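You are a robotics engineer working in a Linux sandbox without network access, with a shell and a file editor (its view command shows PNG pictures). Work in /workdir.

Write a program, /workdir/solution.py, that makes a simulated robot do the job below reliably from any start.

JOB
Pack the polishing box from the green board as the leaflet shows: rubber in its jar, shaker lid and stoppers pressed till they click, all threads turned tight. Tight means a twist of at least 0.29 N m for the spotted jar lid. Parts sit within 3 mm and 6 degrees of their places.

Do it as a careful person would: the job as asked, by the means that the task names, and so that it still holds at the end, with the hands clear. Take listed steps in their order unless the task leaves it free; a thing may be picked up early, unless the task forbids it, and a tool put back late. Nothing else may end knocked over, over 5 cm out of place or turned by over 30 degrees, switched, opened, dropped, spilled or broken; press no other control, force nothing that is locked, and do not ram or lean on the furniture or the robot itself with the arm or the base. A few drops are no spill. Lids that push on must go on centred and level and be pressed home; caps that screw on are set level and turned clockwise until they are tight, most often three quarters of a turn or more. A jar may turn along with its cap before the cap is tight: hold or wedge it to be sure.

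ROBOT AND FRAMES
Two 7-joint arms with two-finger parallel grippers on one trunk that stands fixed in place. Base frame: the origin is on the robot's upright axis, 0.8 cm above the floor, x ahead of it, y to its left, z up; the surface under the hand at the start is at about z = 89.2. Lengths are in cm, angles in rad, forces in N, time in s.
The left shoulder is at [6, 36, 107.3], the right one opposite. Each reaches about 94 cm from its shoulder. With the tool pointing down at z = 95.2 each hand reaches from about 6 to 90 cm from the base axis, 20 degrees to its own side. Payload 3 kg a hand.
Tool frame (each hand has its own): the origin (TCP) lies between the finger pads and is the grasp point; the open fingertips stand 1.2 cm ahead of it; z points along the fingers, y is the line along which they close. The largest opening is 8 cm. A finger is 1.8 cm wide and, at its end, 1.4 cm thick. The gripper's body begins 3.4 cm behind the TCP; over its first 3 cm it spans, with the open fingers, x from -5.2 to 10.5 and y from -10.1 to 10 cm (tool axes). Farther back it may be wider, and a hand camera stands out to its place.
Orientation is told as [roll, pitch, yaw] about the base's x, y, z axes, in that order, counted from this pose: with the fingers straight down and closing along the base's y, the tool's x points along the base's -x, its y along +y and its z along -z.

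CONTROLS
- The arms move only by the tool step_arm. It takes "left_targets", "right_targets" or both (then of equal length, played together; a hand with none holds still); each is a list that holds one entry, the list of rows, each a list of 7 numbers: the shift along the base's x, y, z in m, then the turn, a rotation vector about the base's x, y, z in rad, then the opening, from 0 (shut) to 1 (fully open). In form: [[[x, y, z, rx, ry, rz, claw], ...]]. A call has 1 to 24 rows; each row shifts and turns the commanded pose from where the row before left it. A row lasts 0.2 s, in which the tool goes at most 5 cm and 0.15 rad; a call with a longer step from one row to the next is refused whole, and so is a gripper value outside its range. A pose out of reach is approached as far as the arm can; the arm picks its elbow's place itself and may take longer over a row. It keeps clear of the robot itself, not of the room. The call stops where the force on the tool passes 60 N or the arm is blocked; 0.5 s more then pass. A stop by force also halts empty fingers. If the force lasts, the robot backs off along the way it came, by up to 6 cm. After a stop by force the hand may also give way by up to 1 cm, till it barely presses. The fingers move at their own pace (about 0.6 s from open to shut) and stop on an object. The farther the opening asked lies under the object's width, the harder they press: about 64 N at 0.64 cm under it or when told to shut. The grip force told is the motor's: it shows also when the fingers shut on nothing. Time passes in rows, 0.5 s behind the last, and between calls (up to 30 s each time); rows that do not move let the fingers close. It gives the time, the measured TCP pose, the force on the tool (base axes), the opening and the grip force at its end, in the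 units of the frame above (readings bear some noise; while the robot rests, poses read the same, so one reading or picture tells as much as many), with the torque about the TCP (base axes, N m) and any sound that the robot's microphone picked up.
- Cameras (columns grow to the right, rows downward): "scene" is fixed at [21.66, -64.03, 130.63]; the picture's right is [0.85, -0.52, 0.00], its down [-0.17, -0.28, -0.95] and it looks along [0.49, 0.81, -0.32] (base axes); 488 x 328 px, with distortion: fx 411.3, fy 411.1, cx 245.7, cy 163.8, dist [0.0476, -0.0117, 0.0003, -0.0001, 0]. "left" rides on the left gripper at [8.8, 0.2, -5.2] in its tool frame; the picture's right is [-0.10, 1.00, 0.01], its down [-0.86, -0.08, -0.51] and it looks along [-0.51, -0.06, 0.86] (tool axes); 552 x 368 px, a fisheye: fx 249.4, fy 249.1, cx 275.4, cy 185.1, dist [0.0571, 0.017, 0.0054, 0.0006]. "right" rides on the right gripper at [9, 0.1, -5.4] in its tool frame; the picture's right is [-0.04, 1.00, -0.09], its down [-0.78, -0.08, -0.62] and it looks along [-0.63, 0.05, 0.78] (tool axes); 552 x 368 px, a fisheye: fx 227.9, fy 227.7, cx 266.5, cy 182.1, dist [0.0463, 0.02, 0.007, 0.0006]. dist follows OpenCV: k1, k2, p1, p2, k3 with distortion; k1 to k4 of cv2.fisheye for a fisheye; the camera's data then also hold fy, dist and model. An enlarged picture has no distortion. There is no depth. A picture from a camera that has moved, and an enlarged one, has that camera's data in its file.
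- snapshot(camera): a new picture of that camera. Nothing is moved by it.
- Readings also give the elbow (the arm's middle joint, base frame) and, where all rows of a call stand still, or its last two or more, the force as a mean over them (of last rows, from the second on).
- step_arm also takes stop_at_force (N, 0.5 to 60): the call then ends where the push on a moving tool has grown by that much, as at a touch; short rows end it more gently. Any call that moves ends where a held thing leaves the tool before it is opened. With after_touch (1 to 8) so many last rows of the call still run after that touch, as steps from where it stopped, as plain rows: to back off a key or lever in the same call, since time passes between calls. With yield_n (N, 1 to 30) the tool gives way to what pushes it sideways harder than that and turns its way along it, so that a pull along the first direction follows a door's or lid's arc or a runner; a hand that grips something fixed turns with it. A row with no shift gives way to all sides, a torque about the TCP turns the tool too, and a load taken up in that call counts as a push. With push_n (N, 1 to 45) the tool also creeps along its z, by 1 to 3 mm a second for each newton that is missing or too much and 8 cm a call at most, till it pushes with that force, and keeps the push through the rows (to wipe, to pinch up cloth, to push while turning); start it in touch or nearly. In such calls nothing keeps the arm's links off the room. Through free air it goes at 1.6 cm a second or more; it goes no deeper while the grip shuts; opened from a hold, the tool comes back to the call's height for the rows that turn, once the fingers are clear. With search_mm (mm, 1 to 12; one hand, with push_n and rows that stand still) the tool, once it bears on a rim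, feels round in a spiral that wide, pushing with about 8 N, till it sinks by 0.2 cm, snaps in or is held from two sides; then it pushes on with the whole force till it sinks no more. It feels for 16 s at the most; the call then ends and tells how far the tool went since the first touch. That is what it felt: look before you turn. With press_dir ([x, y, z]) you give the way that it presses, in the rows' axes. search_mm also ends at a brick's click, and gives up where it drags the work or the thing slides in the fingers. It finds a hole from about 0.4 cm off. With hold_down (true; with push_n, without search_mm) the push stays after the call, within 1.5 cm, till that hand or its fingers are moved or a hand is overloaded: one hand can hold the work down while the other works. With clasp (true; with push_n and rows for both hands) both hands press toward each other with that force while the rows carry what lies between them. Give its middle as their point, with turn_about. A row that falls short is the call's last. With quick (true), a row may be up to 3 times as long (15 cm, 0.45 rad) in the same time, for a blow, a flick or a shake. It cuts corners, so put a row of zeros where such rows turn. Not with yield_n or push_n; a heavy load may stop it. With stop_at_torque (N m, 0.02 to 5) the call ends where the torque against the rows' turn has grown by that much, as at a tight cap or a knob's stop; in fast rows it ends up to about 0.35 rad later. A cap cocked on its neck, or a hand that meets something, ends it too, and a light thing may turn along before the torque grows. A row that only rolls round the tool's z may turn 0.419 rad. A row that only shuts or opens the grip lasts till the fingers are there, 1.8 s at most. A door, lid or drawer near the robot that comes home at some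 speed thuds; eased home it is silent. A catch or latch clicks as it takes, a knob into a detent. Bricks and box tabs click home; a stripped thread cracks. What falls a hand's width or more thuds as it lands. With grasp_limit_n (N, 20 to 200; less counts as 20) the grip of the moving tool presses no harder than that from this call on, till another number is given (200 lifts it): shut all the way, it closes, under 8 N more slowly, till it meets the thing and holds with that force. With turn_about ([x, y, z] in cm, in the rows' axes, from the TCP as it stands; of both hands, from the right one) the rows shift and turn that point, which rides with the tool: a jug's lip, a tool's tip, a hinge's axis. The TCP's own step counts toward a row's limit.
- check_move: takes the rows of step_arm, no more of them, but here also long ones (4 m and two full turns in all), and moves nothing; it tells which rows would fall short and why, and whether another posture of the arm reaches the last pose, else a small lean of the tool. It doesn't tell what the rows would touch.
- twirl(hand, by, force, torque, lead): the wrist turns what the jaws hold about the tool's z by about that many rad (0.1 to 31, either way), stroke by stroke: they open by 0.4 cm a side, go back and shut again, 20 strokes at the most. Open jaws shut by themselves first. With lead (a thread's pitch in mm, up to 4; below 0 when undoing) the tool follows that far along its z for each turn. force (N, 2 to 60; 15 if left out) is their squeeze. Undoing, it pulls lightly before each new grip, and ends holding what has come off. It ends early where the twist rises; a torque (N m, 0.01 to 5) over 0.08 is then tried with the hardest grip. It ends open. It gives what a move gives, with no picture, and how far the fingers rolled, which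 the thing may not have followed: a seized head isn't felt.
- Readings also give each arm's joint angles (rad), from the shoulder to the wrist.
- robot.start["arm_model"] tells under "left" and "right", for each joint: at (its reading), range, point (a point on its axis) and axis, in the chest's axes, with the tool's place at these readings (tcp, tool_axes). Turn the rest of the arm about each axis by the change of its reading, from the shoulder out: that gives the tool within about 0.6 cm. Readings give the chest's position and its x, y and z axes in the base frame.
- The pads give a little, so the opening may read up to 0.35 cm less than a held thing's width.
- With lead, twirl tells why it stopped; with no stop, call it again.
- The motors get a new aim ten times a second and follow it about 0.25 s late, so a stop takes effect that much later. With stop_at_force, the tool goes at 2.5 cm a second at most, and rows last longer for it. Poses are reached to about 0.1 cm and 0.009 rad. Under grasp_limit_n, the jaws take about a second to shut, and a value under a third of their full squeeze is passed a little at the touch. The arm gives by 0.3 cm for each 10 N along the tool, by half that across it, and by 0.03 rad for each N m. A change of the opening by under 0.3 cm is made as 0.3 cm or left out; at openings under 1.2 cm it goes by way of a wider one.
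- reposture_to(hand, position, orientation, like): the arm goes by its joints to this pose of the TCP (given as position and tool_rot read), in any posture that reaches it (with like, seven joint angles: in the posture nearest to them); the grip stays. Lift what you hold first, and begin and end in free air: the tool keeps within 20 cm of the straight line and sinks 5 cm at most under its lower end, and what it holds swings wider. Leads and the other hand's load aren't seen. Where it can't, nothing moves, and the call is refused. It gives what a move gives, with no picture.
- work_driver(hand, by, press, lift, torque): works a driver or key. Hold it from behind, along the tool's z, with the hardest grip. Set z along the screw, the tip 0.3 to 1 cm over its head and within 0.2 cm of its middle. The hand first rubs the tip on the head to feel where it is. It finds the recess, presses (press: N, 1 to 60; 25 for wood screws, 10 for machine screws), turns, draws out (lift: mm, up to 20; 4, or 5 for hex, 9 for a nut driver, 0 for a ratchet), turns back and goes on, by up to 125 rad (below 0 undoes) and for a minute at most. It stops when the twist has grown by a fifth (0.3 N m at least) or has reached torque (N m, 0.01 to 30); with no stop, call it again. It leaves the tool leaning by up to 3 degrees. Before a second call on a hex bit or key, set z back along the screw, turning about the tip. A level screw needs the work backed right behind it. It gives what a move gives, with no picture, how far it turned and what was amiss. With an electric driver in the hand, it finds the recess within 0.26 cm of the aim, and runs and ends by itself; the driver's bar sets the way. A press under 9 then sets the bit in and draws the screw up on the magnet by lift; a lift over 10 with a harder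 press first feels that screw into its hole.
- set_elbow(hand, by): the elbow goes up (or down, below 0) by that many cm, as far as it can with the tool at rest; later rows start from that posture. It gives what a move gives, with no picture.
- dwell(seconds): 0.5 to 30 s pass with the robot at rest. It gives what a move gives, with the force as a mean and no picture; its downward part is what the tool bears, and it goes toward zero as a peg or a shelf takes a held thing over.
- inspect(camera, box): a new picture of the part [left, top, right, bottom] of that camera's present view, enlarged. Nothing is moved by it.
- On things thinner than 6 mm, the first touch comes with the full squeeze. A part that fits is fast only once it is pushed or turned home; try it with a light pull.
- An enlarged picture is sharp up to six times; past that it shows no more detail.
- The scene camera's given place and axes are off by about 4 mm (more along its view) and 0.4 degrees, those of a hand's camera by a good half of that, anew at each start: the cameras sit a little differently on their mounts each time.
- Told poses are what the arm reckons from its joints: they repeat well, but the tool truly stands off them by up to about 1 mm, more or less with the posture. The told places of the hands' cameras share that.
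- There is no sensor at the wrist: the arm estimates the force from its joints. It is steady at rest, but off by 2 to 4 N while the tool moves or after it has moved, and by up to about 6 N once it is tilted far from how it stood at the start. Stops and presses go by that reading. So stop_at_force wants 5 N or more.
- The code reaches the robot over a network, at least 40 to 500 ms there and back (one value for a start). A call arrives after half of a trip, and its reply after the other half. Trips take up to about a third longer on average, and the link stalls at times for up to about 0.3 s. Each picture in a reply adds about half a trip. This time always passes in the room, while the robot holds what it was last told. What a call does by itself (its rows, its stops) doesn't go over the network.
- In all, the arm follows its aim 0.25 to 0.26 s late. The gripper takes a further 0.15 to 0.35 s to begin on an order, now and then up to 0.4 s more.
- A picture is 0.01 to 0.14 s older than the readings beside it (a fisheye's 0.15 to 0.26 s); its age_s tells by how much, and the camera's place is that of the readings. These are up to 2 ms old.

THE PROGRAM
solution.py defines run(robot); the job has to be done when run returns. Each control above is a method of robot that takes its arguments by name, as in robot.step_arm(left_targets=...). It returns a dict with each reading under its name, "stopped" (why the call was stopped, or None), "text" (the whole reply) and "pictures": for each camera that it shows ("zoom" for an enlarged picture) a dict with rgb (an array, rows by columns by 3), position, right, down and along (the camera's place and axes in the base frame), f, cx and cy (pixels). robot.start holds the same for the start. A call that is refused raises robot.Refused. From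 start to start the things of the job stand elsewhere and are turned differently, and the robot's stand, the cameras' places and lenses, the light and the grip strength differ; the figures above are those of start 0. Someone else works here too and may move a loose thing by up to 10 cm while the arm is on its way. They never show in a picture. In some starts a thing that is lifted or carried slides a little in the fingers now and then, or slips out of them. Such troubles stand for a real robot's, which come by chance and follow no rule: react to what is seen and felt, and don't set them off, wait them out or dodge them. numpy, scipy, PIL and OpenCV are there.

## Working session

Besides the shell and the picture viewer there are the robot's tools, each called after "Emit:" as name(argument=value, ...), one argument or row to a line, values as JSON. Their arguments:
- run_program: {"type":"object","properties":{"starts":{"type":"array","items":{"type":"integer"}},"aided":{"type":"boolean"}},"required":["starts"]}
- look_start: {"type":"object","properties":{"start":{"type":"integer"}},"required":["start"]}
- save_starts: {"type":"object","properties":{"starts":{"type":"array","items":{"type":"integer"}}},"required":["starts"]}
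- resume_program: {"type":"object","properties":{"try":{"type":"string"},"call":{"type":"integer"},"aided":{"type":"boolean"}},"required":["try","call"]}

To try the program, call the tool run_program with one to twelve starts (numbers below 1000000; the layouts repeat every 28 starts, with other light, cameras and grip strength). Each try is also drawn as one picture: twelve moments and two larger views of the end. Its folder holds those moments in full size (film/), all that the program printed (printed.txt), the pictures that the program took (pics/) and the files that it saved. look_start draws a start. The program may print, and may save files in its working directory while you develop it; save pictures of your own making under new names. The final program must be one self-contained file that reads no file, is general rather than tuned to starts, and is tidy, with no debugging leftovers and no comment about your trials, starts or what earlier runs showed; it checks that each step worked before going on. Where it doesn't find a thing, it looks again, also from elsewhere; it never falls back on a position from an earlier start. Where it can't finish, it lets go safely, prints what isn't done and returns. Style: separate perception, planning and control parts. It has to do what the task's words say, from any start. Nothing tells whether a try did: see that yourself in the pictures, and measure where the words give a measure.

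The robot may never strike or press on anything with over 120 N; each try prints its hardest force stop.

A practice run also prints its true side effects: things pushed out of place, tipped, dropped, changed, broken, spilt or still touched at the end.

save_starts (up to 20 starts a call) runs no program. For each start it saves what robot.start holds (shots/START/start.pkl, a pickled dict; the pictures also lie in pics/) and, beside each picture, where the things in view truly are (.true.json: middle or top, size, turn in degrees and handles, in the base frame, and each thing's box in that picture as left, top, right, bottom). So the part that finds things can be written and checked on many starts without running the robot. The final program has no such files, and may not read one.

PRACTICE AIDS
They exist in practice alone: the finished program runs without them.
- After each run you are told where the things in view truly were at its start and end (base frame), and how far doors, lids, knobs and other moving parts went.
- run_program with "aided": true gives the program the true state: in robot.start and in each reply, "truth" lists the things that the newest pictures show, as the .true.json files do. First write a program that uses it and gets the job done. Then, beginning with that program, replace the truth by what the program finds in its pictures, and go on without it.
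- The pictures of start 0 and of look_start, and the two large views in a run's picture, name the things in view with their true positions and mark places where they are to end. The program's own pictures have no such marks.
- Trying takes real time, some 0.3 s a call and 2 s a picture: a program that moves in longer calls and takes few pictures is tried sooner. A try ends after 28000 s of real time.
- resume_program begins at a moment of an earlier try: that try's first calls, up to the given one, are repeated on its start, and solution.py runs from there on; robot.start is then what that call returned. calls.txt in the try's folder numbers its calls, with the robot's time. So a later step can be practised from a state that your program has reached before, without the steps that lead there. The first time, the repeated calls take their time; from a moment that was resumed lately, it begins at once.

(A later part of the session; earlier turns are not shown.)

View /workdir/pics/a.png

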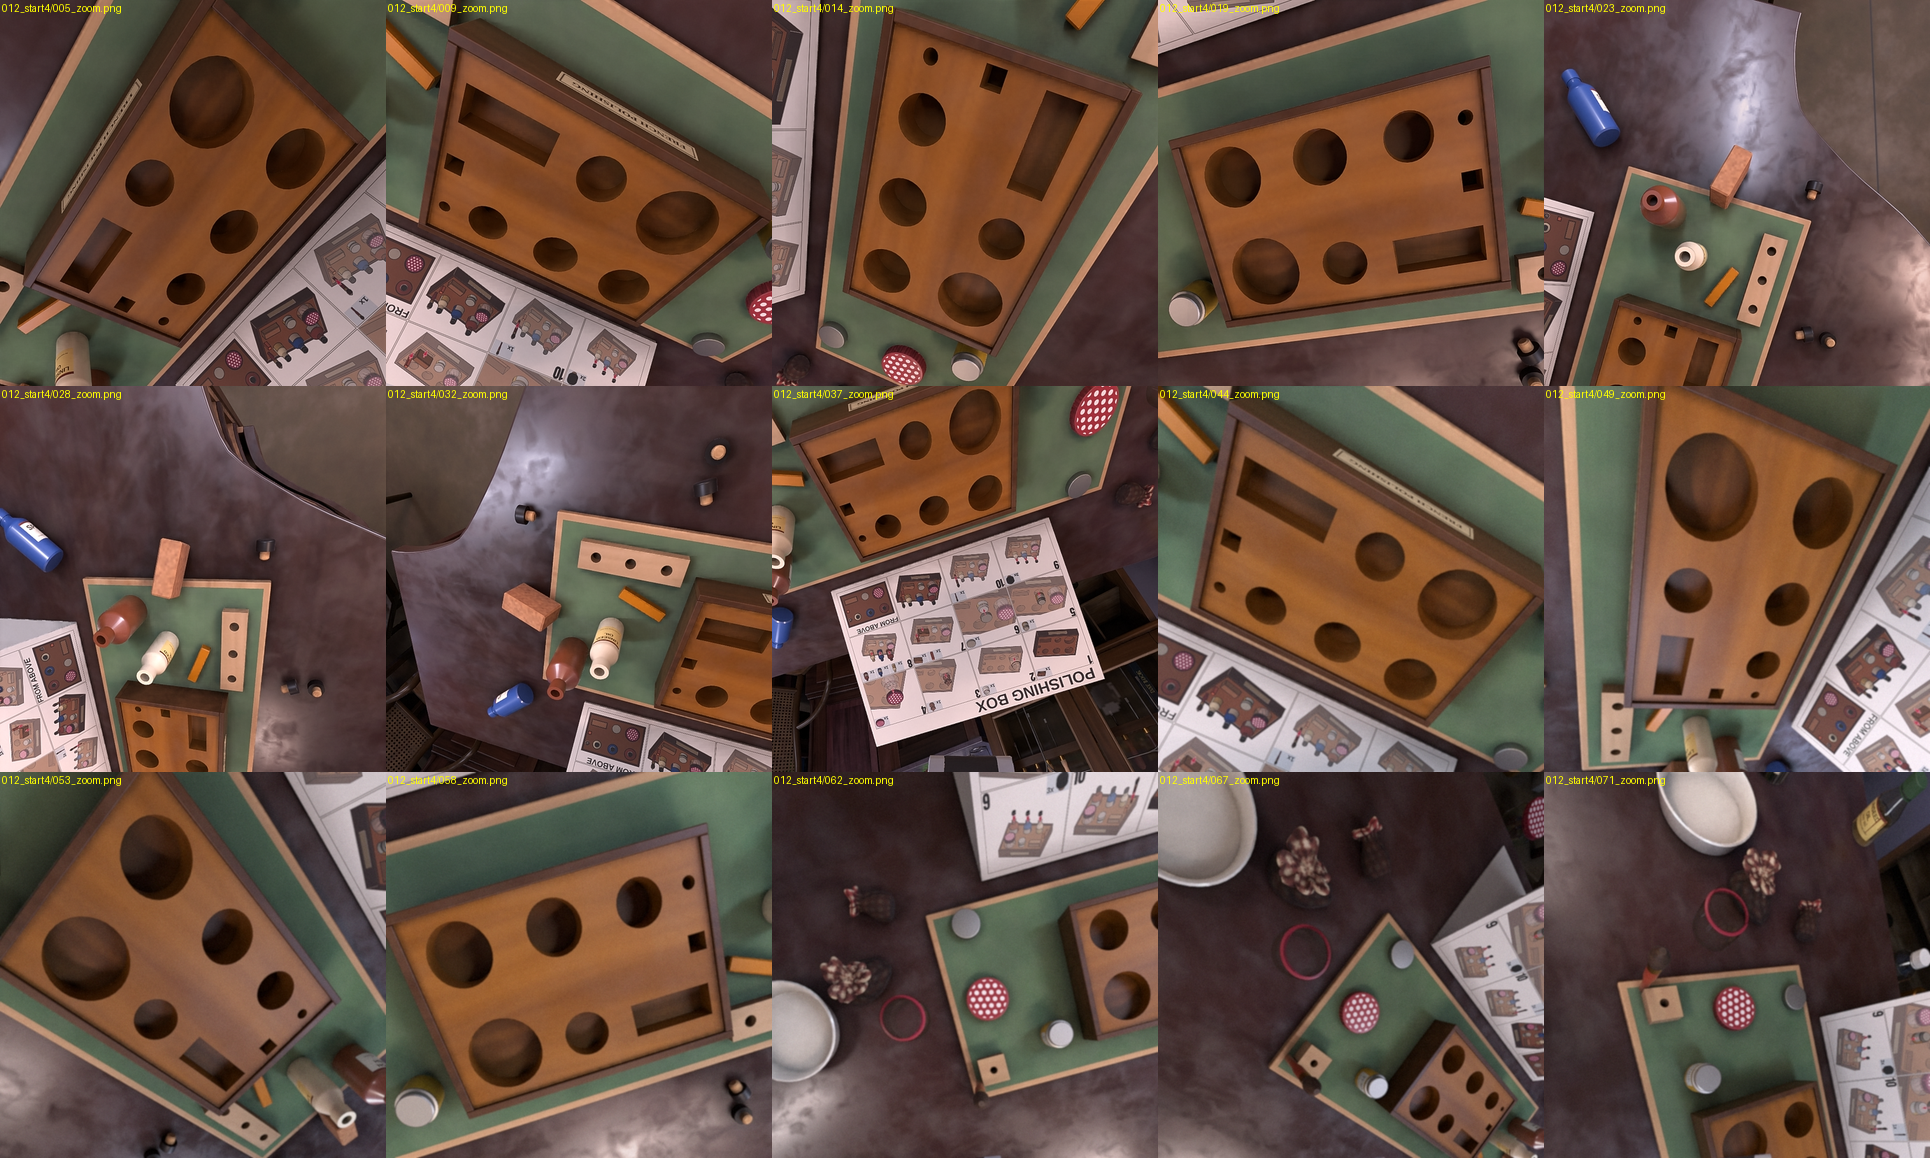

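Emit:
run_program(
  starts=[28,1,2,3,7,9,10,14,16,18,21,26],
  aided=true,
)

```text
start 28: the program ran to its end; ended at 69 s after 63 calls; force stops 0; side effects: none; picture: runs/013_start28/film.png
truly, at the start (base frame, cm): stone polish bottle middle [74.8, -4.9, 95.3], turned 53.0 degrees; stone spirit bottle middle [70.3, -23.4, 91.2], turned 165.0 degrees; stone oil bottle middle [67.9, -2.6, 95.3], turned -139.0 degrees; small rubber jar middle [68.9, 51.0, 92.6], turned -79.0 degrees; small polishing rubber middle [77.0, 48.2, 92.0], turned -172.0 degrees; pumice shaker middle [69.9, 34.2, 92.6], turned -74.0 degrees; short polish brush middle [65.4, 44.1, 96.6], turned 174.0 degrees; shellac stick middle [58.8, -3.2, 91.1], turned 131.0 degrees; small cork block middle [50.8, -15.3, 90.5], turned 20.0 degrees; cork stopper middle [57.9, -8.5, 91.5], turned -40.0 degrees; cork stopper middle [51.1, 2.3, 90.3], turned 140.0 degrees; cork stopper middle [47.8, -5.7, 90.3], turned 86.0 degrees; spotted jar lid middle [74.4, 40.7, 91.1], turned 110.0 degrees; shaker lid middle [90.7, 38.5, 89.8], turned 155.0 degrees; fitted polishing box middle [68.5, 14.6, 92.9], turned -104.0 degrees; baize work board middle [68.7, 14.6, 91.1], turned -104.0 degrees
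truly, at the end (base frame, cm): stone polish bottle middle [74.8, -4.9, 95.3], turned 53.0 degrees; stone spirit bottle middle [70.3, -23.4, 91.2], turned 165.0 degrees; stone oil bottle middle [67.9, -2.6, 95.3], turned -139.0 degrees; small rubber jar middle [68.9, 51.0, 92.6], turned -79.0 degrees; small polishing rubber middle [77.0, 48.2, 92.0], turned -172.0 degrees; pumice shaker middle [69.9, 34.2, 92.6], turned -74.0 degrees; short polish brush middle [65.4, 44.1, 96.6], turned 174.0 degrees; shellac stick middle [58.8, -3.2, 91.1], turned 131.0 degrees; small cork block middle [50.8, -15.3, 90.5], turned 20.0 degrees; cork stopper middle [57.9, -8.5, 91.5], turned -40.0 degrees; cork stopper middle [51.1, 2.3, 90.3], turned 140.0 degrees; cork stopper middle [47.8, -5.7, 90.3], turned 86.0 degrees; spotted jar lid middle [74.4, 40.7, 91.1], turned 110.0 degrees; shaker lid middle [90.7, 38.5, 89.8], turned 155.0 degrees; fitted polishing box middle [68.5, 14.6, 92.9], turned -104.0 degrees; baize work board middle [68.7, 14.6, 91.1], turned -104.0 degrees
67 03:17:35

start 1: the program ran to its end; ended at 72 s after 62 calls; force stops 0; side effects: none; picture: runs/013_start1/film.png
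truly, at the start (base frame, cm): stone polish bottle middle [54.2, -23.7, 95.1], turned -66.0 degrees; stone spirit bottle middle [62.1, -23.9, 95.1], turned -31.0 degrees; stone oil bottle middle [59.6, -19.3, 95.1], turned -46.0 degrees; small rubber jar middle [76.5, 12.2, 93.6], turned -164.0 degrees; small polishing rubber middle [72.3, 33.1, 91.8], turned -25.0 degrees; pumice shaker middle [66.9, 16.4, 92.4], turned 35.0 degrees; short polish brush middle [65.6, 26.1, 96.5], turned -139.0 degrees; shellac stick middle [51.5, -14.6, 90.9], turned 103.0 degrees; small cork block middle [43.1, -3.9, 90.3], turned 96.0 degrees; cork stopper middle [42.0, -21.6, 91.3], turned 85.0 degrees; cork stopper middle [43.7, -30.1, 90.1], turned 109.0 degrees; cork stopper middle [57.3, -34.7, 90.1], turned 176.0 degrees; spotted jar lid middle [80.9, 24.8, 90.5], turned -180.0 degrees; shaker lid middle [88.0, 17.6, 89.6], turned 28.0 degrees; fitted polishing box middle [63.4, -0.8, 92.7], turned -114.0 degrees; baize work board middle [63.6, -0.8, 90.9], turned -114.0 degrees
truly, at the end (base frame, cm): stone polish bottle middle [54.2, -23.7, 95.1], turned -66.0 degrees; stone spirit bottle middle [62.1, -23.9, 95.1], turned -31.0 degrees; stone oil bottle middle [59.6, -19.3, 95.1], turned -46.0 degrees; small rubber jar middle [76.5, 12.2, 93.6], turned -164.0 degrees; small polishing rubber middle [72.3, 33.1, 91.8], turned -25.0 degrees; pumice shaker middle [66.9, 16.4, 92.4], turned 35.0 degrees; short polish brush middle [65.6, 26.1, 96.5], turned -139.0 degrees; shellac stick middle [51.5, -14.6, 90.9], turned 103.0 degrees; small cork block middle [43.1, -3.9, 90.3], turned 96.0 degrees; cork stopper middle [42.0, -21.6, 91.3], turned 85.0 degrees; cork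 stopper middle [43.7, -30.1, 90.1], turned 109.0 degrees; cork stopper middle [57.3, -34.7, 90.1], turned 176.0 degrees; spotted jar lid middle [80.9, 24.8, 90.5], turned -180.0 degrees; shaker lid middle [88.0, 17.6, 89.6], turned 28.0 degrees; fitted polishing box middle [63.4, -0.8, 92.7], turned -114.0 degrees; baize work board middle [63.6, -0.8, 90.9], turned -114.0 degrees
69 03:18:08

start 2: the program ran to its end; ended at 91 s after 62 calls; force stops 0; side effects: none; picture: runs/013_start2/film.png
truly, at the start (base frame, cm): stone polish bottle middle [69.3, -22.0, 95.5], turned 177.0 degrees; stone spirit bottle middle [65.9, -29.1, 95.5], turned -49.0 degrees; stone oil bottle middle [61.7, -18.7, 95.5], turned -52.0 degrees; small rubber jar middle [68.0, 34.5, 92.8], turned -18.0 degrees; small polishing rubber middle [63.6, 23.0, 93.4], turned 85.0 degrees; pumice shaker middle [68.4, 15.3, 92.8], turned 127.0 degrees; short polish brush middle [59.1, 29.3, 96.8], turned -38.0 degrees; shellac stick middle [55.9, -17.3, 91.3], turned 127.0 degrees; small cork block middle [49.7, -29.3, 92.4], turned -120.0 degrees; cork stopper middle [55.4, -25.6, 91.7], turned 69.0 degrees; cork stopper middle [45.0, -14.2, 90.5], turned -100.0 degrees; cork stopper middle [48.5, -5.1, 90.5], turned -42.0 degrees; spotted jar lid middle [72.0, 24.1, 91.3], turned -118.0 degrees; shaker lid middle [82.6, 26.4, 90.6], turned -98.0 degrees; fitted polishing box middle [63.6, -0.1, 93.1], turned -100.0 degrees; baize work board middle [63.8, -0.2, 91.3], turned -100.0 degrees
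truly, at the end (base frame, cm): stone polish bottle middle [69.3, -22.0, 95.5], turned 177.0 degrees; stone spirit bottle middle [65.9, -29.1, 95.5], turned -49.0 degrees; stone oil bottle middle [61.7, -18.7, 95.5], turned -52.0 degrees; small rubber jar middle [68.0, 34.5, 92.8], turned -18.0 degrees; small polishing rubber middle [63.6, 23.0, 93.4], turned 85.0 degrees; pumice shaker middle [68.4, 15.3, 92.8], turned 127.0 degrees; short polish brush middle [59.1, 29.3, 96.8], turned -38.0 degrees; shellac stick middle [55.9, -17.3, 91.3], turned 127.0 degrees; small cork block middle [49.7, -29.3, 92.4], turned -120.0 degrees; cork stopper middle [55.4, -25.6, 91.7], turned 69.0 degrees; cork stopper middle [45.0, -14.2, 90.5], turned -100.0 degrees; cork stopper middle [48.5, -5.1, 90.5], turned -42.0 degrees; spotted jar lid middle [72.0, 24.1, 91.3], turned -118.0 degrees; shaker lid middle [82.6, 26.4, 90.6], turned -98.0 degrees; fitted polishing box middle [63.6, -0.1, 93.1], turned -100.0 degrees; baize work board middle [63.8, -0.2, 91.3], turned -100.0 degrees
82 03:17:40

start 3: the program ran to its end; ended at 73 s after 63 calls; force stops 0; side effects: none; picture: runs/013_start3/film.png
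truly, at the start (base frame, cm): stone polish bottle middle [66.4, -21.8, 96.8], turned -93.0 degrees; stone spirit bottle middle [65.8, -41.1, 92.7], turned -19.0 degrees; stone oil bottle middle [42.1, -17.8, 92.4], turned 69.0 degrees; small rubber jar middle [72.6, 16.2, 95.3], turned 136.0 degrees; small polishing rubber middle [76.8, 29.3, 93.5], turned 159.0 degrees; pumice shaker middle [63.2, 14.2, 94.1], turned -28.0 degrees; short polish brush middle [66.8, 23.9, 98.2], turned -63.0 degrees; shellac stick middle [59.6, -21.5, 92.6], turned 12.0 degrees; small cork block middle [60.6, -26.5, 94.1], turned 172.0 degrees; cork stopper middle [52.5, -22.9, 93.4], turned 143.0 degrees; cork stopper middle [53.7, -19.1, 93.4], turned -114.0 degrees; cork stopper middle [52.2, -28.4, 93.0], turned 47.0 degrees; spotted jar lid middle [88.7, 21.2, 92.1], turned 44.0 degrees; shaker lid middle [69.2, 31.1, 91.3], turned 178.0 degrees; checked polishing rubber middle [86.1, 32.4, 93.0]; fitted polishing box middle [67.8, -3.1, 94.4], turned -107.0 degrees
truly, at the end (base frame, cm): stone polish bottle middle [66.4, -21.8, 96.8], turned -93.0 degrees; stone spirit bottle middle [65.8, -41.1, 92.7], turned -19.0 degrees; stone oil bottle middle [42.1, -17.8, 92.4], turned 69.0 degrees; small rubber jar middle [72.6, 16.2, 95.3], turned 136.0 degrees; small polishing rubber middle [76.8, 29.3, 93.5], turned 159.0 degrees; pumice shaker middle [63.2, 14.2, 94.1], turned -28.0 degrees; short polish brush middle [66.8, 23.9, 98.2], turned -63.0 degrees; shellac stick middle [59.6, -21.5, 92.6], turned 12.0 degrees; small cork block middle [60.6, -26.5, 94.1], turned 172.0 degrees; cork stopper middle [52.5, -22.9, 93.4], turned 143.0 degrees; cork stopper middle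 [53.7, -19.1, 93.4], turned -114.0 degrees; cork stopper middle [52.2, -28.4, 93.0], turned 47.0 degrees; spotted jar lid middle [88.7, 21.2, 92.1], turned 44.0 degrees; shaker lid middle [69.2, 31.1, 91.3], turned 178.0 degrees; fitted polishing box middle [67.8, -3.1, 94.4], turned -107.0 degrees; baize work board middle [68.0, -3.1, 92.6], turned -107.0 degrees
70 03:18:05

start 7: the program ran to its end; ended at 65 s after 63 calls; force stops 0; side effects: none; picture: runs/013_start7/film.png
truly, at the start (base frame, cm): stone polish bottle middle [55.3, -16.9, 95.7], turned 70.0 degrees; stone spirit bottle middle [63.6, -18.0, 95.7], turned -29.0 degrees; stone oil bottle middle [62.0, -8.2, 95.7], turned 2.0 degrees; small rubber jar middle [59.0, 41.9, 93.0], turned 73.0 degrees; small polishing rubber middle [63.7, 26.0, 93.5], turned 67.0 degrees; pumice shaker middle [76.4, 38.4, 91.8], turned 24.0 degrees; short polish brush middle [57.3, 34.9, 97.1], turned -86.0 degrees; shellac stick middle [54.9, -6.8, 91.4], turned 70.0 degrees; small cork block middle [44.7, -3.7, 92.5], turned 5.0 degrees; cork stopper middle [39.5, -16.5, 90.6], turned 80.0 degrees; cork stopper middle [46.4, 1.8, 90.7], turned 110.0 degrees; cork stopper middle [41.6, -8.5, 90.7], turned -126.0 degrees; spotted jar lid middle [68.7, 39.8, 90.3], turned 121.0 degrees; shaker lid middle [57.6, 27.7, 91.3], turned 13.0 degrees; fitted polishing box middle [61.7, 8.2, 93.3], turned -100.0 degrees; baize work board middle [61.9, 8.2, 91.5], turned -100.0 degrees
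truly, at the end (base frame, cm): stone polish bottle middle [55.3, -16.9, 95.7], turned 70.0 degrees; stone spirit bottle middle [63.6, -18.0, 95.7], turned -29.0 degrees; stone oil bottle middle [62.0, -8.2, 95.7], turned 2.0 degrees; small rubber jar middle [59.0, 41.9, 93.0], turned 73.0 degrees; small polishing rubber middle [63.7, 26.0, 93.5], turned 67.0 degrees; pumice shaker middle [76.4, 38.4, 91.8], turned 24.0 degrees; short polish brush middle [57.3, 34.9, 97.1], turned -86.0 degrees; shellac stick middle [54.9, -6.8, 91.4], turned 70.0 degrees; small cork block middle [44.7, -3.7, 92.5], turned 5.0 degrees; cork stopper middle [39.5, -16.5, 90.6], turned 80.0 degrees; cork stopper middle [46.4, 1.8, 90.7], turned 110.0 degrees; cork stopper middle [41.6, -8.5, 90.7], turned -126.0 degrees; spotted jar lid middle [68.7, 39.8, 90.3], turned 121.0 degrees; shaker lid middle [57.6, 27.7, 91.3], turned 13.0 degrees; fitted polishing box middle [61.7, 8.2, 93.3], turned -100.0 degrees; baize work board middle [61.9, 8.2, 91.5], turned -100.0 degrees
65 03:16:45

start 9: the program ran to its end; ended at 89 s after 64 calls; force stops 0; side effects: none; picture: runs/013_start9/film.png
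truly, at the start (base frame, cm): stone polish bottle middle [59.2, -39.1, 97.1], turned 117.0 degrees; stone spirit bottle middle [53.8, -48.7, 97.1], turned 54.0 degrees; stone oil bottle middle [50.5, -37.7, 97.1], turned 102.0 degrees; small rubber jar middle [73.2, -6.2, 95.6], turned 44.0 degrees; small polishing rubber middle [69.1, 4.3, 94.9], turned -60.0 degrees; pumice shaker middle [59.3, 0.4, 94.4], turned -100.0 degrees; short polish brush middle [62.4, 6.2, 98.5], turned -94.0 degrees; shellac stick middle [45.4, -33.5, 92.8], turned 129.0 degrees; small cork block middle [43.2, -47.7, 94.0], turned 29.0 degrees; cork stopper middle [36.4, -23.7, 92.1], turned 136.0 degrees; cork stopper middle [32.2, -29.6, 92.1], turned 124.0 degrees; cork stopper middle [32.7, -39.5, 93.3], turned -95.0 degrees; spotted jar lid middle [77.1, 2.6, 92.7], turned 45.0 degrees; shaker lid middle [88.4, -0.7, 91.5], turned 11.0 degrees; checked polishing rubber middle [83.0, 10.2, 93.2]; fitted polishing box middle [57.4, -20.3, 94.7], turned -120.0 degrees
truly, at the end (base frame, cm): stone polish bottle middle [59.2, -39.1, 97.1], turned 117.0 degrees; stone spirit bottle middle [53.8, -48.7, 97.1], turned 54.0 degrees; stone oil bottle middle [50.5, -37.7, 97.1], turned 102.0 degrees; small rubber jar middle [73.2, -6.2, 95.6], turned 44.0 degrees; small polishing rubber middle [69.1, 4.3, 94.9], turned -60.0 degrees; pumice shaker middle [59.3, 0.4, 94.4], turned -100.0 degrees; short polish brush middle [62.4, 6.2, 98.5], turned -94.0 degrees; shellac stick middle [45.4, -33.5, 92.8], turned 129.0 degrees; small cork block middle [43.2, -47.7, 94.0], turned 29.0 degrees; cork stopper middle [36.4, -23.7, 92.1], turned 136.0 degrees; cork stopper middle [32.2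, -29.6, 92.1], turned 124.0 degrees; cork stopper middle [32.7, -39.5, 93.3], turned -95.0 degrees; spotted jar lid middle [77.1, 2.6, 92.7], turned 45.0 degrees; shaker lid middle [88.4, -0.7, 91.5], turned 11.0 degrees; checked polishing rubber middle [83.0, 10.2, 93.2]; fitted polishing box middle [57.4, -20.3, 94.7], turned -120.0 degrees
82 03:17:40

start 10: the program ran to its end; ended at 84 s after 63 calls; force stops 0; side effects: none; picture: runs/013_start10/film.png
truly, at the start (base frame, cm): stone polish bottle middle [73.9, 4.2, 95.8], turned 6.0 degrees; stone spirit bottle middle [55.1, 11.3, 95.8], turned -161.0 degrees; stone oil bottle middle [69.0, -2.0, 95.8], turned 105.0 degrees; small rubber jar middle [77.4, 40.0, 94.3], turned 122.0 degrees; small polishing rubber middle [70.3, 38.3, 93.7], turned -109.0 degrees; pumice shaker middle [89.2, 46.6, 91.9], turned -68.0 degrees; short polish brush middle [62.3, 46.1, 97.1], turned -102.0 degrees; shellac stick middle [63.3, 3.3, 91.6], turned 57.0 degrees; small cork block middle [71.8, -11.7, 91.0], turned -11.0 degrees; cork stopper middle [54.6, 3.1, 92.0], turned -164.0 degrees; cork stopper middle [75.5, -2.4, 92.0], turned -171.0 degrees; cork stopper middle [58.4, -4.3, 92.0], turned -177.0 degrees; spotted jar lid middle [72.5, 54.2, 90.4], turned 95.0 degrees; shaker lid middle [82.8, 50.9, 91.0], turned 154.0 degrees; fitted polishing box middle [69.1, 22.3, 93.4], turned -97.0 degrees; baize work board middle [69.3, 22.3, 91.6], turned -97.0 degrees
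truly, at the end (base frame, cm): stone polish bottle middle [73.9, 4.2, 95.8], turned 6.0 degrees; stone spirit bottle middle [55.1, 11.3, 95.8], turned -161.0 degrees; stone oil bottle middle [69.0, -2.0, 95.8], turned 105.0 degrees; small rubber jar middle [77.4, 40.0, 94.3], turned 122.0 degrees; small polishing rubber middle [70.3, 38.3, 93.7], turned -109.0 degrees; pumice shaker middle [89.2, 46.6, 91.9], turned -68.0 degrees; short polish brush middle [62.3, 46.1, 97.1], turned -102.0 degrees; shellac stick middle [63.3, 3.3, 91.6], turned 57.0 degrees; small cork block middle [71.8, -11.7, 91.0], turned -11.0 degrees; cork stopper middle [54.6, 3.1, 92.0], turned -164.0 degrees; cork stopper middle [75.5, -2.4, 92.0], turned -171.0 degrees; cork stopper middle [58.4, -4.3, 92.0], turned -177.0 degrees; spotted jar lid middle [72.5, 54.2, 90.4], turned 95.0 degrees; shaker lid middle [82.8, 50.9, 91.0], turned 154.0 degrees; fitted polishing box middle [69.1, 22.3, 93.4], turned -97.0 degrees; baize work board middle [69.3, 22.3, 91.6], turned -97.0 degrees
77 03:17:32

start 14: the program ran to its end; ended at 82 s after 63 calls; force stops 0; side effects: none; picture: runs/013_start14/film.png
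truly, at the start (base frame, cm): stone polish bottle middle [77.3, -11.8, 96.3], turned -41.0 degrees; stone spirit bottle middle [69.6, -26.4, 92.1], turned 166.0 degrees; stone oil bottle middle [59.5, 6.1, 96.3], turned -82.0 degrees; small rubber jar middle [86.4, 26.5, 94.8], turned -120.0 degrees; small polishing rubber middle [86.2, 36.8, 94.1], turned 38.0 degrees; pumice shaker middle [68.7, 30.7, 93.6], turned -61.0 degrees; short polish brush middle [72.6, 37.8, 97.7], turned -118.0 degrees; shellac stick middle [67.3, -3.5, 92.0], turned 50.0 degrees; small cork block middle [60.8, -17.2, 93.2], turned 69.0 degrees; cork stopper middle [48.5, -9.6, 91.3], turned -139.0 degrees; cork stopper middle [58.1, -2.2, 92.5], turned 88.0 degrees; cork stopper middle [53.1, -19.8, 91.3], turned -137.0 degrees; spotted jar lid middle [75.4, 45.2, 90.9], turned -64.0 degrees; shaker lid middle [83.3, 45.5, 90.7], turned 90.0 degrees; fitted polishing box middle [73.9, 10.8, 93.9], turned -106.0 degrees; baize work board middle [74.1, 10.8, 92.1], turned -106.0 degrees
truly, at the end (base frame, cm): stone polish bottle middle [77.3, -11.8, 96.3], turned -41.0 degrees; stone spirit bottle middle [69.6, -26.4, 92.1], turned 166.0 degrees; stone oil bottle middle [59.5, 6.1, 96.3], turned -82.0 degrees; small rubber jar middle [86.4, 26.5, 94.8], turned -120.0 degrees; small polishing rubber middle [86.2, 36.8, 94.1], turned 38.0 degrees; pumice shaker middle [68.7, 30.7, 93.6], turned -61.0 degrees; short polish brush middle [72.6, 37.8, 97.7], turned -118.0 degrees; shellac stick middle [67.3, -3.5, 92.0], turned 50.0 degrees; small cork block middle [60.8, -17.2, 93.2], turned 69.0 degrees; cork stopper middle [48.5, -9.6, 91.3], turned -139.0 degrees; cork stopper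 middle [58.1, -2.2, 92.5], turned 88.0 degrees; cork stopper middle [53.1, -19.8, 91.3], turned -137.0 degrees; spotted jar lid middle [75.4, 45.2, 90.9], turned -64.0 degrees; shaker lid middle [83.3, 45.5, 90.7], turned 90.0 degrees; fitted polishing box middle [73.9, 10.8, 93.9], turned -106.0 degrees; baize work board middle [74.1, 10.8, 92.1], turned -106.0 degrees
75 03:18:16

start 16: the program ran to its end; ended at 75 s after 63 calls; force stops 0; side effects: none; picture: runs/013_start16/film.png
truly, at the start (base frame, cm): stone polish bottle middle [58.1, -37.0, 97.0], turned -39.0 degrees; stone spirit bottle middle [52.5, -45.5, 97.0], turned -152.0 degrees; stone oil bottle middle [49.9, -41.4, 97.0], turned 37.0 degrees; small rubber jar middle [76.6, -9.1, 95.5], turned 63.0 degrees; small polishing rubber middle [71.1, 13.0, 93.6], turned 19.0 degrees; pumice shaker middle [68.2, 2.3, 94.3], turned -122.0 degrees; short polish brush middle [66.7, 7.1, 98.4], turned 30.0 degrees; shellac stick middle [50.2, -32.9, 92.7], turned 95.0 degrees; small cork block middle [40.4, -39.4, 94.3], turned 147.0 degrees; cork stopper middle [38.8, -30.0, 92.0], turned 91.0 degrees; cork stopper middle [44.5, -32.0, 93.6], turned 82.0 degrees; cork stopper middle [41.5, -21.6, 92.0], turned -78.0 degrees; spotted jar lid middle [90.5, -1.3, 91.6], turned 101.0 degrees; shaker lid middle [76.1, 3.4, 92.6], turned -128.0 degrees; fitted polishing box middle [61.8, -19.4, 94.6], turned -120.0 degrees; polish dish middle [84.2, 23.0, 92.6], turned -125.0 degrees
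truly, at the end (base frame, cm): stone polish bottle middle [58.1, -37.0, 97.0], turned -39.0 degrees; stone spirit bottle middle [52.5, -45.5, 97.0], turned -152.0 degrees; stone oil bottle middle [49.9, -41.4, 97.0], turned 37.0 degrees; small rubber jar middle [76.6, -9.1, 95.5], turned 63.0 degrees; small polishing rubber middle [71.1, 13.0, 93.6], turned 19.0 degrees; pumice shaker middle [68.2, 2.3, 94.3], turned -122.0 degrees; short polish brush middle [66.7, 7.1, 98.4], turned 30.0 degrees; shellac stick middle [50.2, -32.9, 92.7], turned 95.0 degrees; small cork block middle [40.4, -39.4, 94.3], turned 147.0 degrees; cork stopper middle [38.8, -30.0, 92.0], turned 91.0 degrees; cork stopper middle [44.5, -32.0, 93.6], turned 82.0 degrees; cork stopper middle [41.5, -21.6, 92.0], turned -78.0 degrees; spotted jar lid middle [90.5, -1.3, 91.6], turned 101.0 degrees; shaker lid middle [76.1, 3.4, 92.6], turned -128.0 degrees; fitted polishing box middle [61.8, -19.4, 94.6], turned -120.0 degrees; baize work board middle [61.9, -19.5, 92.8], turned -120.0 degrees
71 03:16:51

start 18: the program ran to its end; ended at 96 s after 62 calls; force stops 0; side effects: none; picture: runs/013_start18/film.png
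truly, at the start (base frame, cm): stone polish bottle middle [65.0, -17.3, 95.6], turned -15.0 degrees; stone spirit bottle middle [65.9, -29.5, 95.6], turned -140.0 degrees; stone oil bottle middle [58.4, -17.3, 95.6], turned -151.0 degrees; small rubber jar middle [71.3, 17.6, 94.1], turned 107.0 degrees; small polishing rubber middle [67.5, 25.6, 93.4], turned 143.0 degrees; pumice shaker middle [58.2, 19.4, 92.9], turned 113.0 degrees; short polish brush middle [59.3, 28.3, 97.0], turned -102.0 degrees; shellac stick middle [51.9, -15.2, 91.3], turned 139.0 degrees; small cork block middle [51.6, -24.0, 92.9], turned 177.0 degrees; cork stopper middle [42.6, -9.5, 90.5], turned 48.0 degrees; cork stopper middle [43.0, -27.5, 90.6], turned -30.0 degrees; cork stopper middle [35.7, -17.5, 90.4], turned 15.0 degrees; spotted jar lid middle [85.0, 26.1, 90.2], turned -34.0 degrees; shaker lid middle [73.8, 25.0, 91.2], turned -131.0 degrees; fitted polishing box middle [61.2, 1.4, 93.2], turned -105.0 degrees; baize work board middle [61.4, 1.4, 91.4], turned -105.0 degrees
truly, at the end (base frame, cm): stone polish bottle middle [65.0, -17.3, 95.6], turned -15.0 degrees; stone spirit bottle middle [65.9, -29.5, 95.6], turned -140.0 degrees; stone oil bottle middle [58.4, -17.3, 95.6], turned -151.0 degrees; small rubber jar middle [71.3, 17.6, 94.1], turned 107.0 degrees; small polishing rubber middle [67.5, 25.6, 93.4], turned 143.0 degrees; pumice shaker middle [58.2, 19.4, 92.9], turned 113.0 degrees; short polish brush middle [59.3, 28.3, 97.0], turned -102.0 degrees; shellac stick middle [51.9, -15.2, 91.3], turned 139.0 degrees; small cork block middle [51.6, -24.0, 92.9], turned 177.0 degrees; cork stopper middle [42.6, -9.5, 90.5], turned 48.0 degrees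; cork stopper middle [43.0, -27.5, 90.6], turned -30.0 degrees; cork stopper middle [35.7, -17.5, 90.4], turned 15.0 degrees; spotted jar lid middle [85.0, 26.1, 90.2], turned -34.0 degrees; shaker lid middle [73.8, 25.0, 91.2], turned -131.0 degrees; fitted polishing box middle [61.2, 1.4, 93.2], turned -105.0 degrees; baize work board middle [61.4, 1.4, 91.4], turned -105.0 degrees
100 03:18:38

start 21: the program ran to its end; ended at 94 s after 64 calls; force stops 0; side effects: none; picture: runs/013_start21/film.png
truly, at the start (base frame, cm): stone polish bottle middle [63.1, -29.5, 95.6], turned -124.0 degrees; stone spirit bottle middle [55.8, -35.8, 95.6], turned -170.0 degrees; stone oil bottle middle [55.5, -29.5, 95.6], turned -83.0 degrees; small rubber jar middle [78.8, 2.1, 94.1], turned 96.0 degrees; small polishing rubber middle [65.8, 8.7, 93.5], turned 39.0 degrees; pumice shaker middle [76.0, 21.3, 91.7], turned 76.0 degrees; short polish brush middle [67.3, 15.7, 97.0], turned 143.0 degrees; shellac stick middle [50.8, -23.7, 91.4], turned 125.0 degrees; small cork block middle [49.5, -35.5, 92.9], turned 52.0 degrees; cork stopper middle [44.5, -17.9, 91.8], turned -177.0 degrees; cork stopper middle [37.6, -33.3, 90.6], turned 158.0 degrees; cork stopper middle [35.5, -27.0, 90.6], turned -118.0 degrees; spotted jar lid middle [74.0, 11.7, 91.4], turned -85.0 degrees; shaker lid middle [87.4, 5.2, 91.0], turned 69.0 degrees; fitted polishing box middle [62.0, -10.8, 93.2], turned -120.0 degrees; leaflet middle [84.2, -23.8, 102.8], turned -120.0 degrees
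truly, at the end (base frame, cm): stone polish bottle middle [63.1, -29.5, 95.6], turned -124.0 degrees; stone spirit bottle middle [55.8, -35.8, 95.6], turned -170.0 degrees; stone oil bottle middle [55.5, -29.5, 95.6], turned -83.0 degrees; small rubber jar middle [78.8, 2.1, 94.1], turned 96.0 degrees; small polishing rubber middle [65.8, 8.7, 93.5], turned 39.0 degrees; pumice shaker middle [76.0, 21.3, 91.7], turned 76.0 degrees; short polish brush middle [67.3, 15.7, 97.0], turned 143.0 degrees; shellac stick middle [50.8, -23.7, 91.4], turned 125.0 degrees; small cork block middle [49.5, -35.5, 92.9], turned 52.0 degrees; cork stopper middle [44.5, -17.9, 91.8], turned -177.0 degrees; cork stopper middle [37.6, -33.3, 90.6], turned 158.0 degrees; cork stopper middle [35.5, -27.0, 90.6], turned -118.0 degrees; spotted jar lid middle [74.0, 11.7, 91.4], turned -85.0 degrees; shaker lid middle [87.4, 5.2, 91.0], turned 69.0 degrees; checked polishing rubber middle [88.0, 19.5, 91.8]; fitted polishing box middle [62.0, -10.8, 93.2], turned -120.0 degrees
84 03:17:05

start 26: the program ran to its end; ended at 77 s after 63 calls; force stops 0; side effects: none; picture: runs/013_start26/film.png
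truly, at the start (base frame, cm): stone polish bottle middle [45.5, -10.9, 95.4], turned 102.0 degrees; stone spirit bottle middle [68.6, -9.7, 95.4], turned 171.0 degrees; stone oil bottle middle [57.9, -14.4, 95.4], turned 27.0 degrees; small rubber jar middle [75.1, 30.4, 93.9], turned 11.0 degrees; small polishing rubber middle [86.0, 38.0, 92.0], turned -30.0 degrees; pumice shaker middle [65.8, 46.7, 91.5], turned -152.0 degrees; short polish brush middle [60.7, 40.2, 96.8], turned -104.0 degrees; shellac stick middle [56.8, -5.3, 91.1], turned 51.0 degrees; small cork block middle [70.8, -15.0, 92.7], turned -27.0 degrees; cork stopper middle [47.6, 7.8, 90.4], turned 136.0 degrees; cork stopper middle [49.3, 2.1, 91.6], turned 94.0 degrees; cork stopper middle [44.4, -3.3, 90.2], turned 154.0 degrees; spotted jar lid middle [64.2, 31.6, 91.2], turned 142.0 degrees; shaker lid middle [80.1, 35.4, 91.0], turned -94.0 degrees; fitted polishing box middle [63.8, 13.4, 93.0], turned -103.0 degrees; baize work board middle [64.0, 13.4, 91.2], turned -103.0 degrees
truly, at the end (base frame, cm): stone polish bottle middle [45.5, -10.9, 95.4], turned 102.0 degrees; stone spirit bottle middle [68.6, -9.7, 95.4], turned 171.0 degrees; stone oil bottle middle [57.9, -14.4, 95.4], turned 27.0 degrees; small rubber jar middle [75.1, 30.4, 93.9], turned 11.0 degrees; small polishing rubber middle [86.0, 38.0, 92.0], turned -30.0 degrees; pumice shaker middle [65.8, 46.7, 91.5], turned -152.0 degrees; short polish brush middle [60.7, 40.2, 96.8], turned -104.0 degrees; shellac stick middle [56.8, -5.3, 91.1], turned 51.0 degrees; small cork block middle [70.8, -15.0, 92.7], turned -27.0 degrees; cork stopper middle [47.6, 7.8, 90.4], turned 136.0 degrees; cork stopper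 middle [49.3, 2.1, 91.6], turned 94.0 degrees; cork stopper middle [44.4, -3.3, 90.2], turned 154.0 degrees; spotted jar lid middle [64.2, 31.6, 91.2], turned 142.0 degrees; shaker lid middle [80.1, 35.4, 91.0], turned -94.0 degrees; fitted polishing box middle [63.8, 13.4, 93.0], turned -103.0 degrees; baize work board middle [64.0, 13.4, 91.2], turned -103.0 degrees
74 03:16:54
```

```bash
cd /workdir && ls && ls src exp tools runs && wc -l src/*.py
```

```text
exp
pics
runs
shots
solution.py
src
start0
tools
exp:
base.py
cal0.pkl
e1.py
m1.py
m2.py
m3.py
m4.py
survey.py
t1.py

runs:
003_start0
004_start0
006_start0
007_start0
008_start24
009_start24
010_start24
011_start24
012_start12
012_start4
013_start1
013_start10
013_start14
013_start16
013_start18
013_start2
013_start21
013_start26
013_start28
013_start3
013_start7
013_start9

src:
00_head.py
10_geometry.py
20_shapes.py
25_kit.py
27_hand.py
30_view.py
35_box.py
50_arm.py
70_hand.py

tools:
build.py
mont.py
plotlay.py
sol.py
truth.py
   14 src/00_head.py
   92 src/10_geometry.py
  130 src/20_shapes.py
   20 src/25_kit.py
   30 src/27_hand.py
  117 src/30_view.py
   94 src/35_box.py
   80 src/50_arm.py
   98 src/70_hand.py
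  675 total
```

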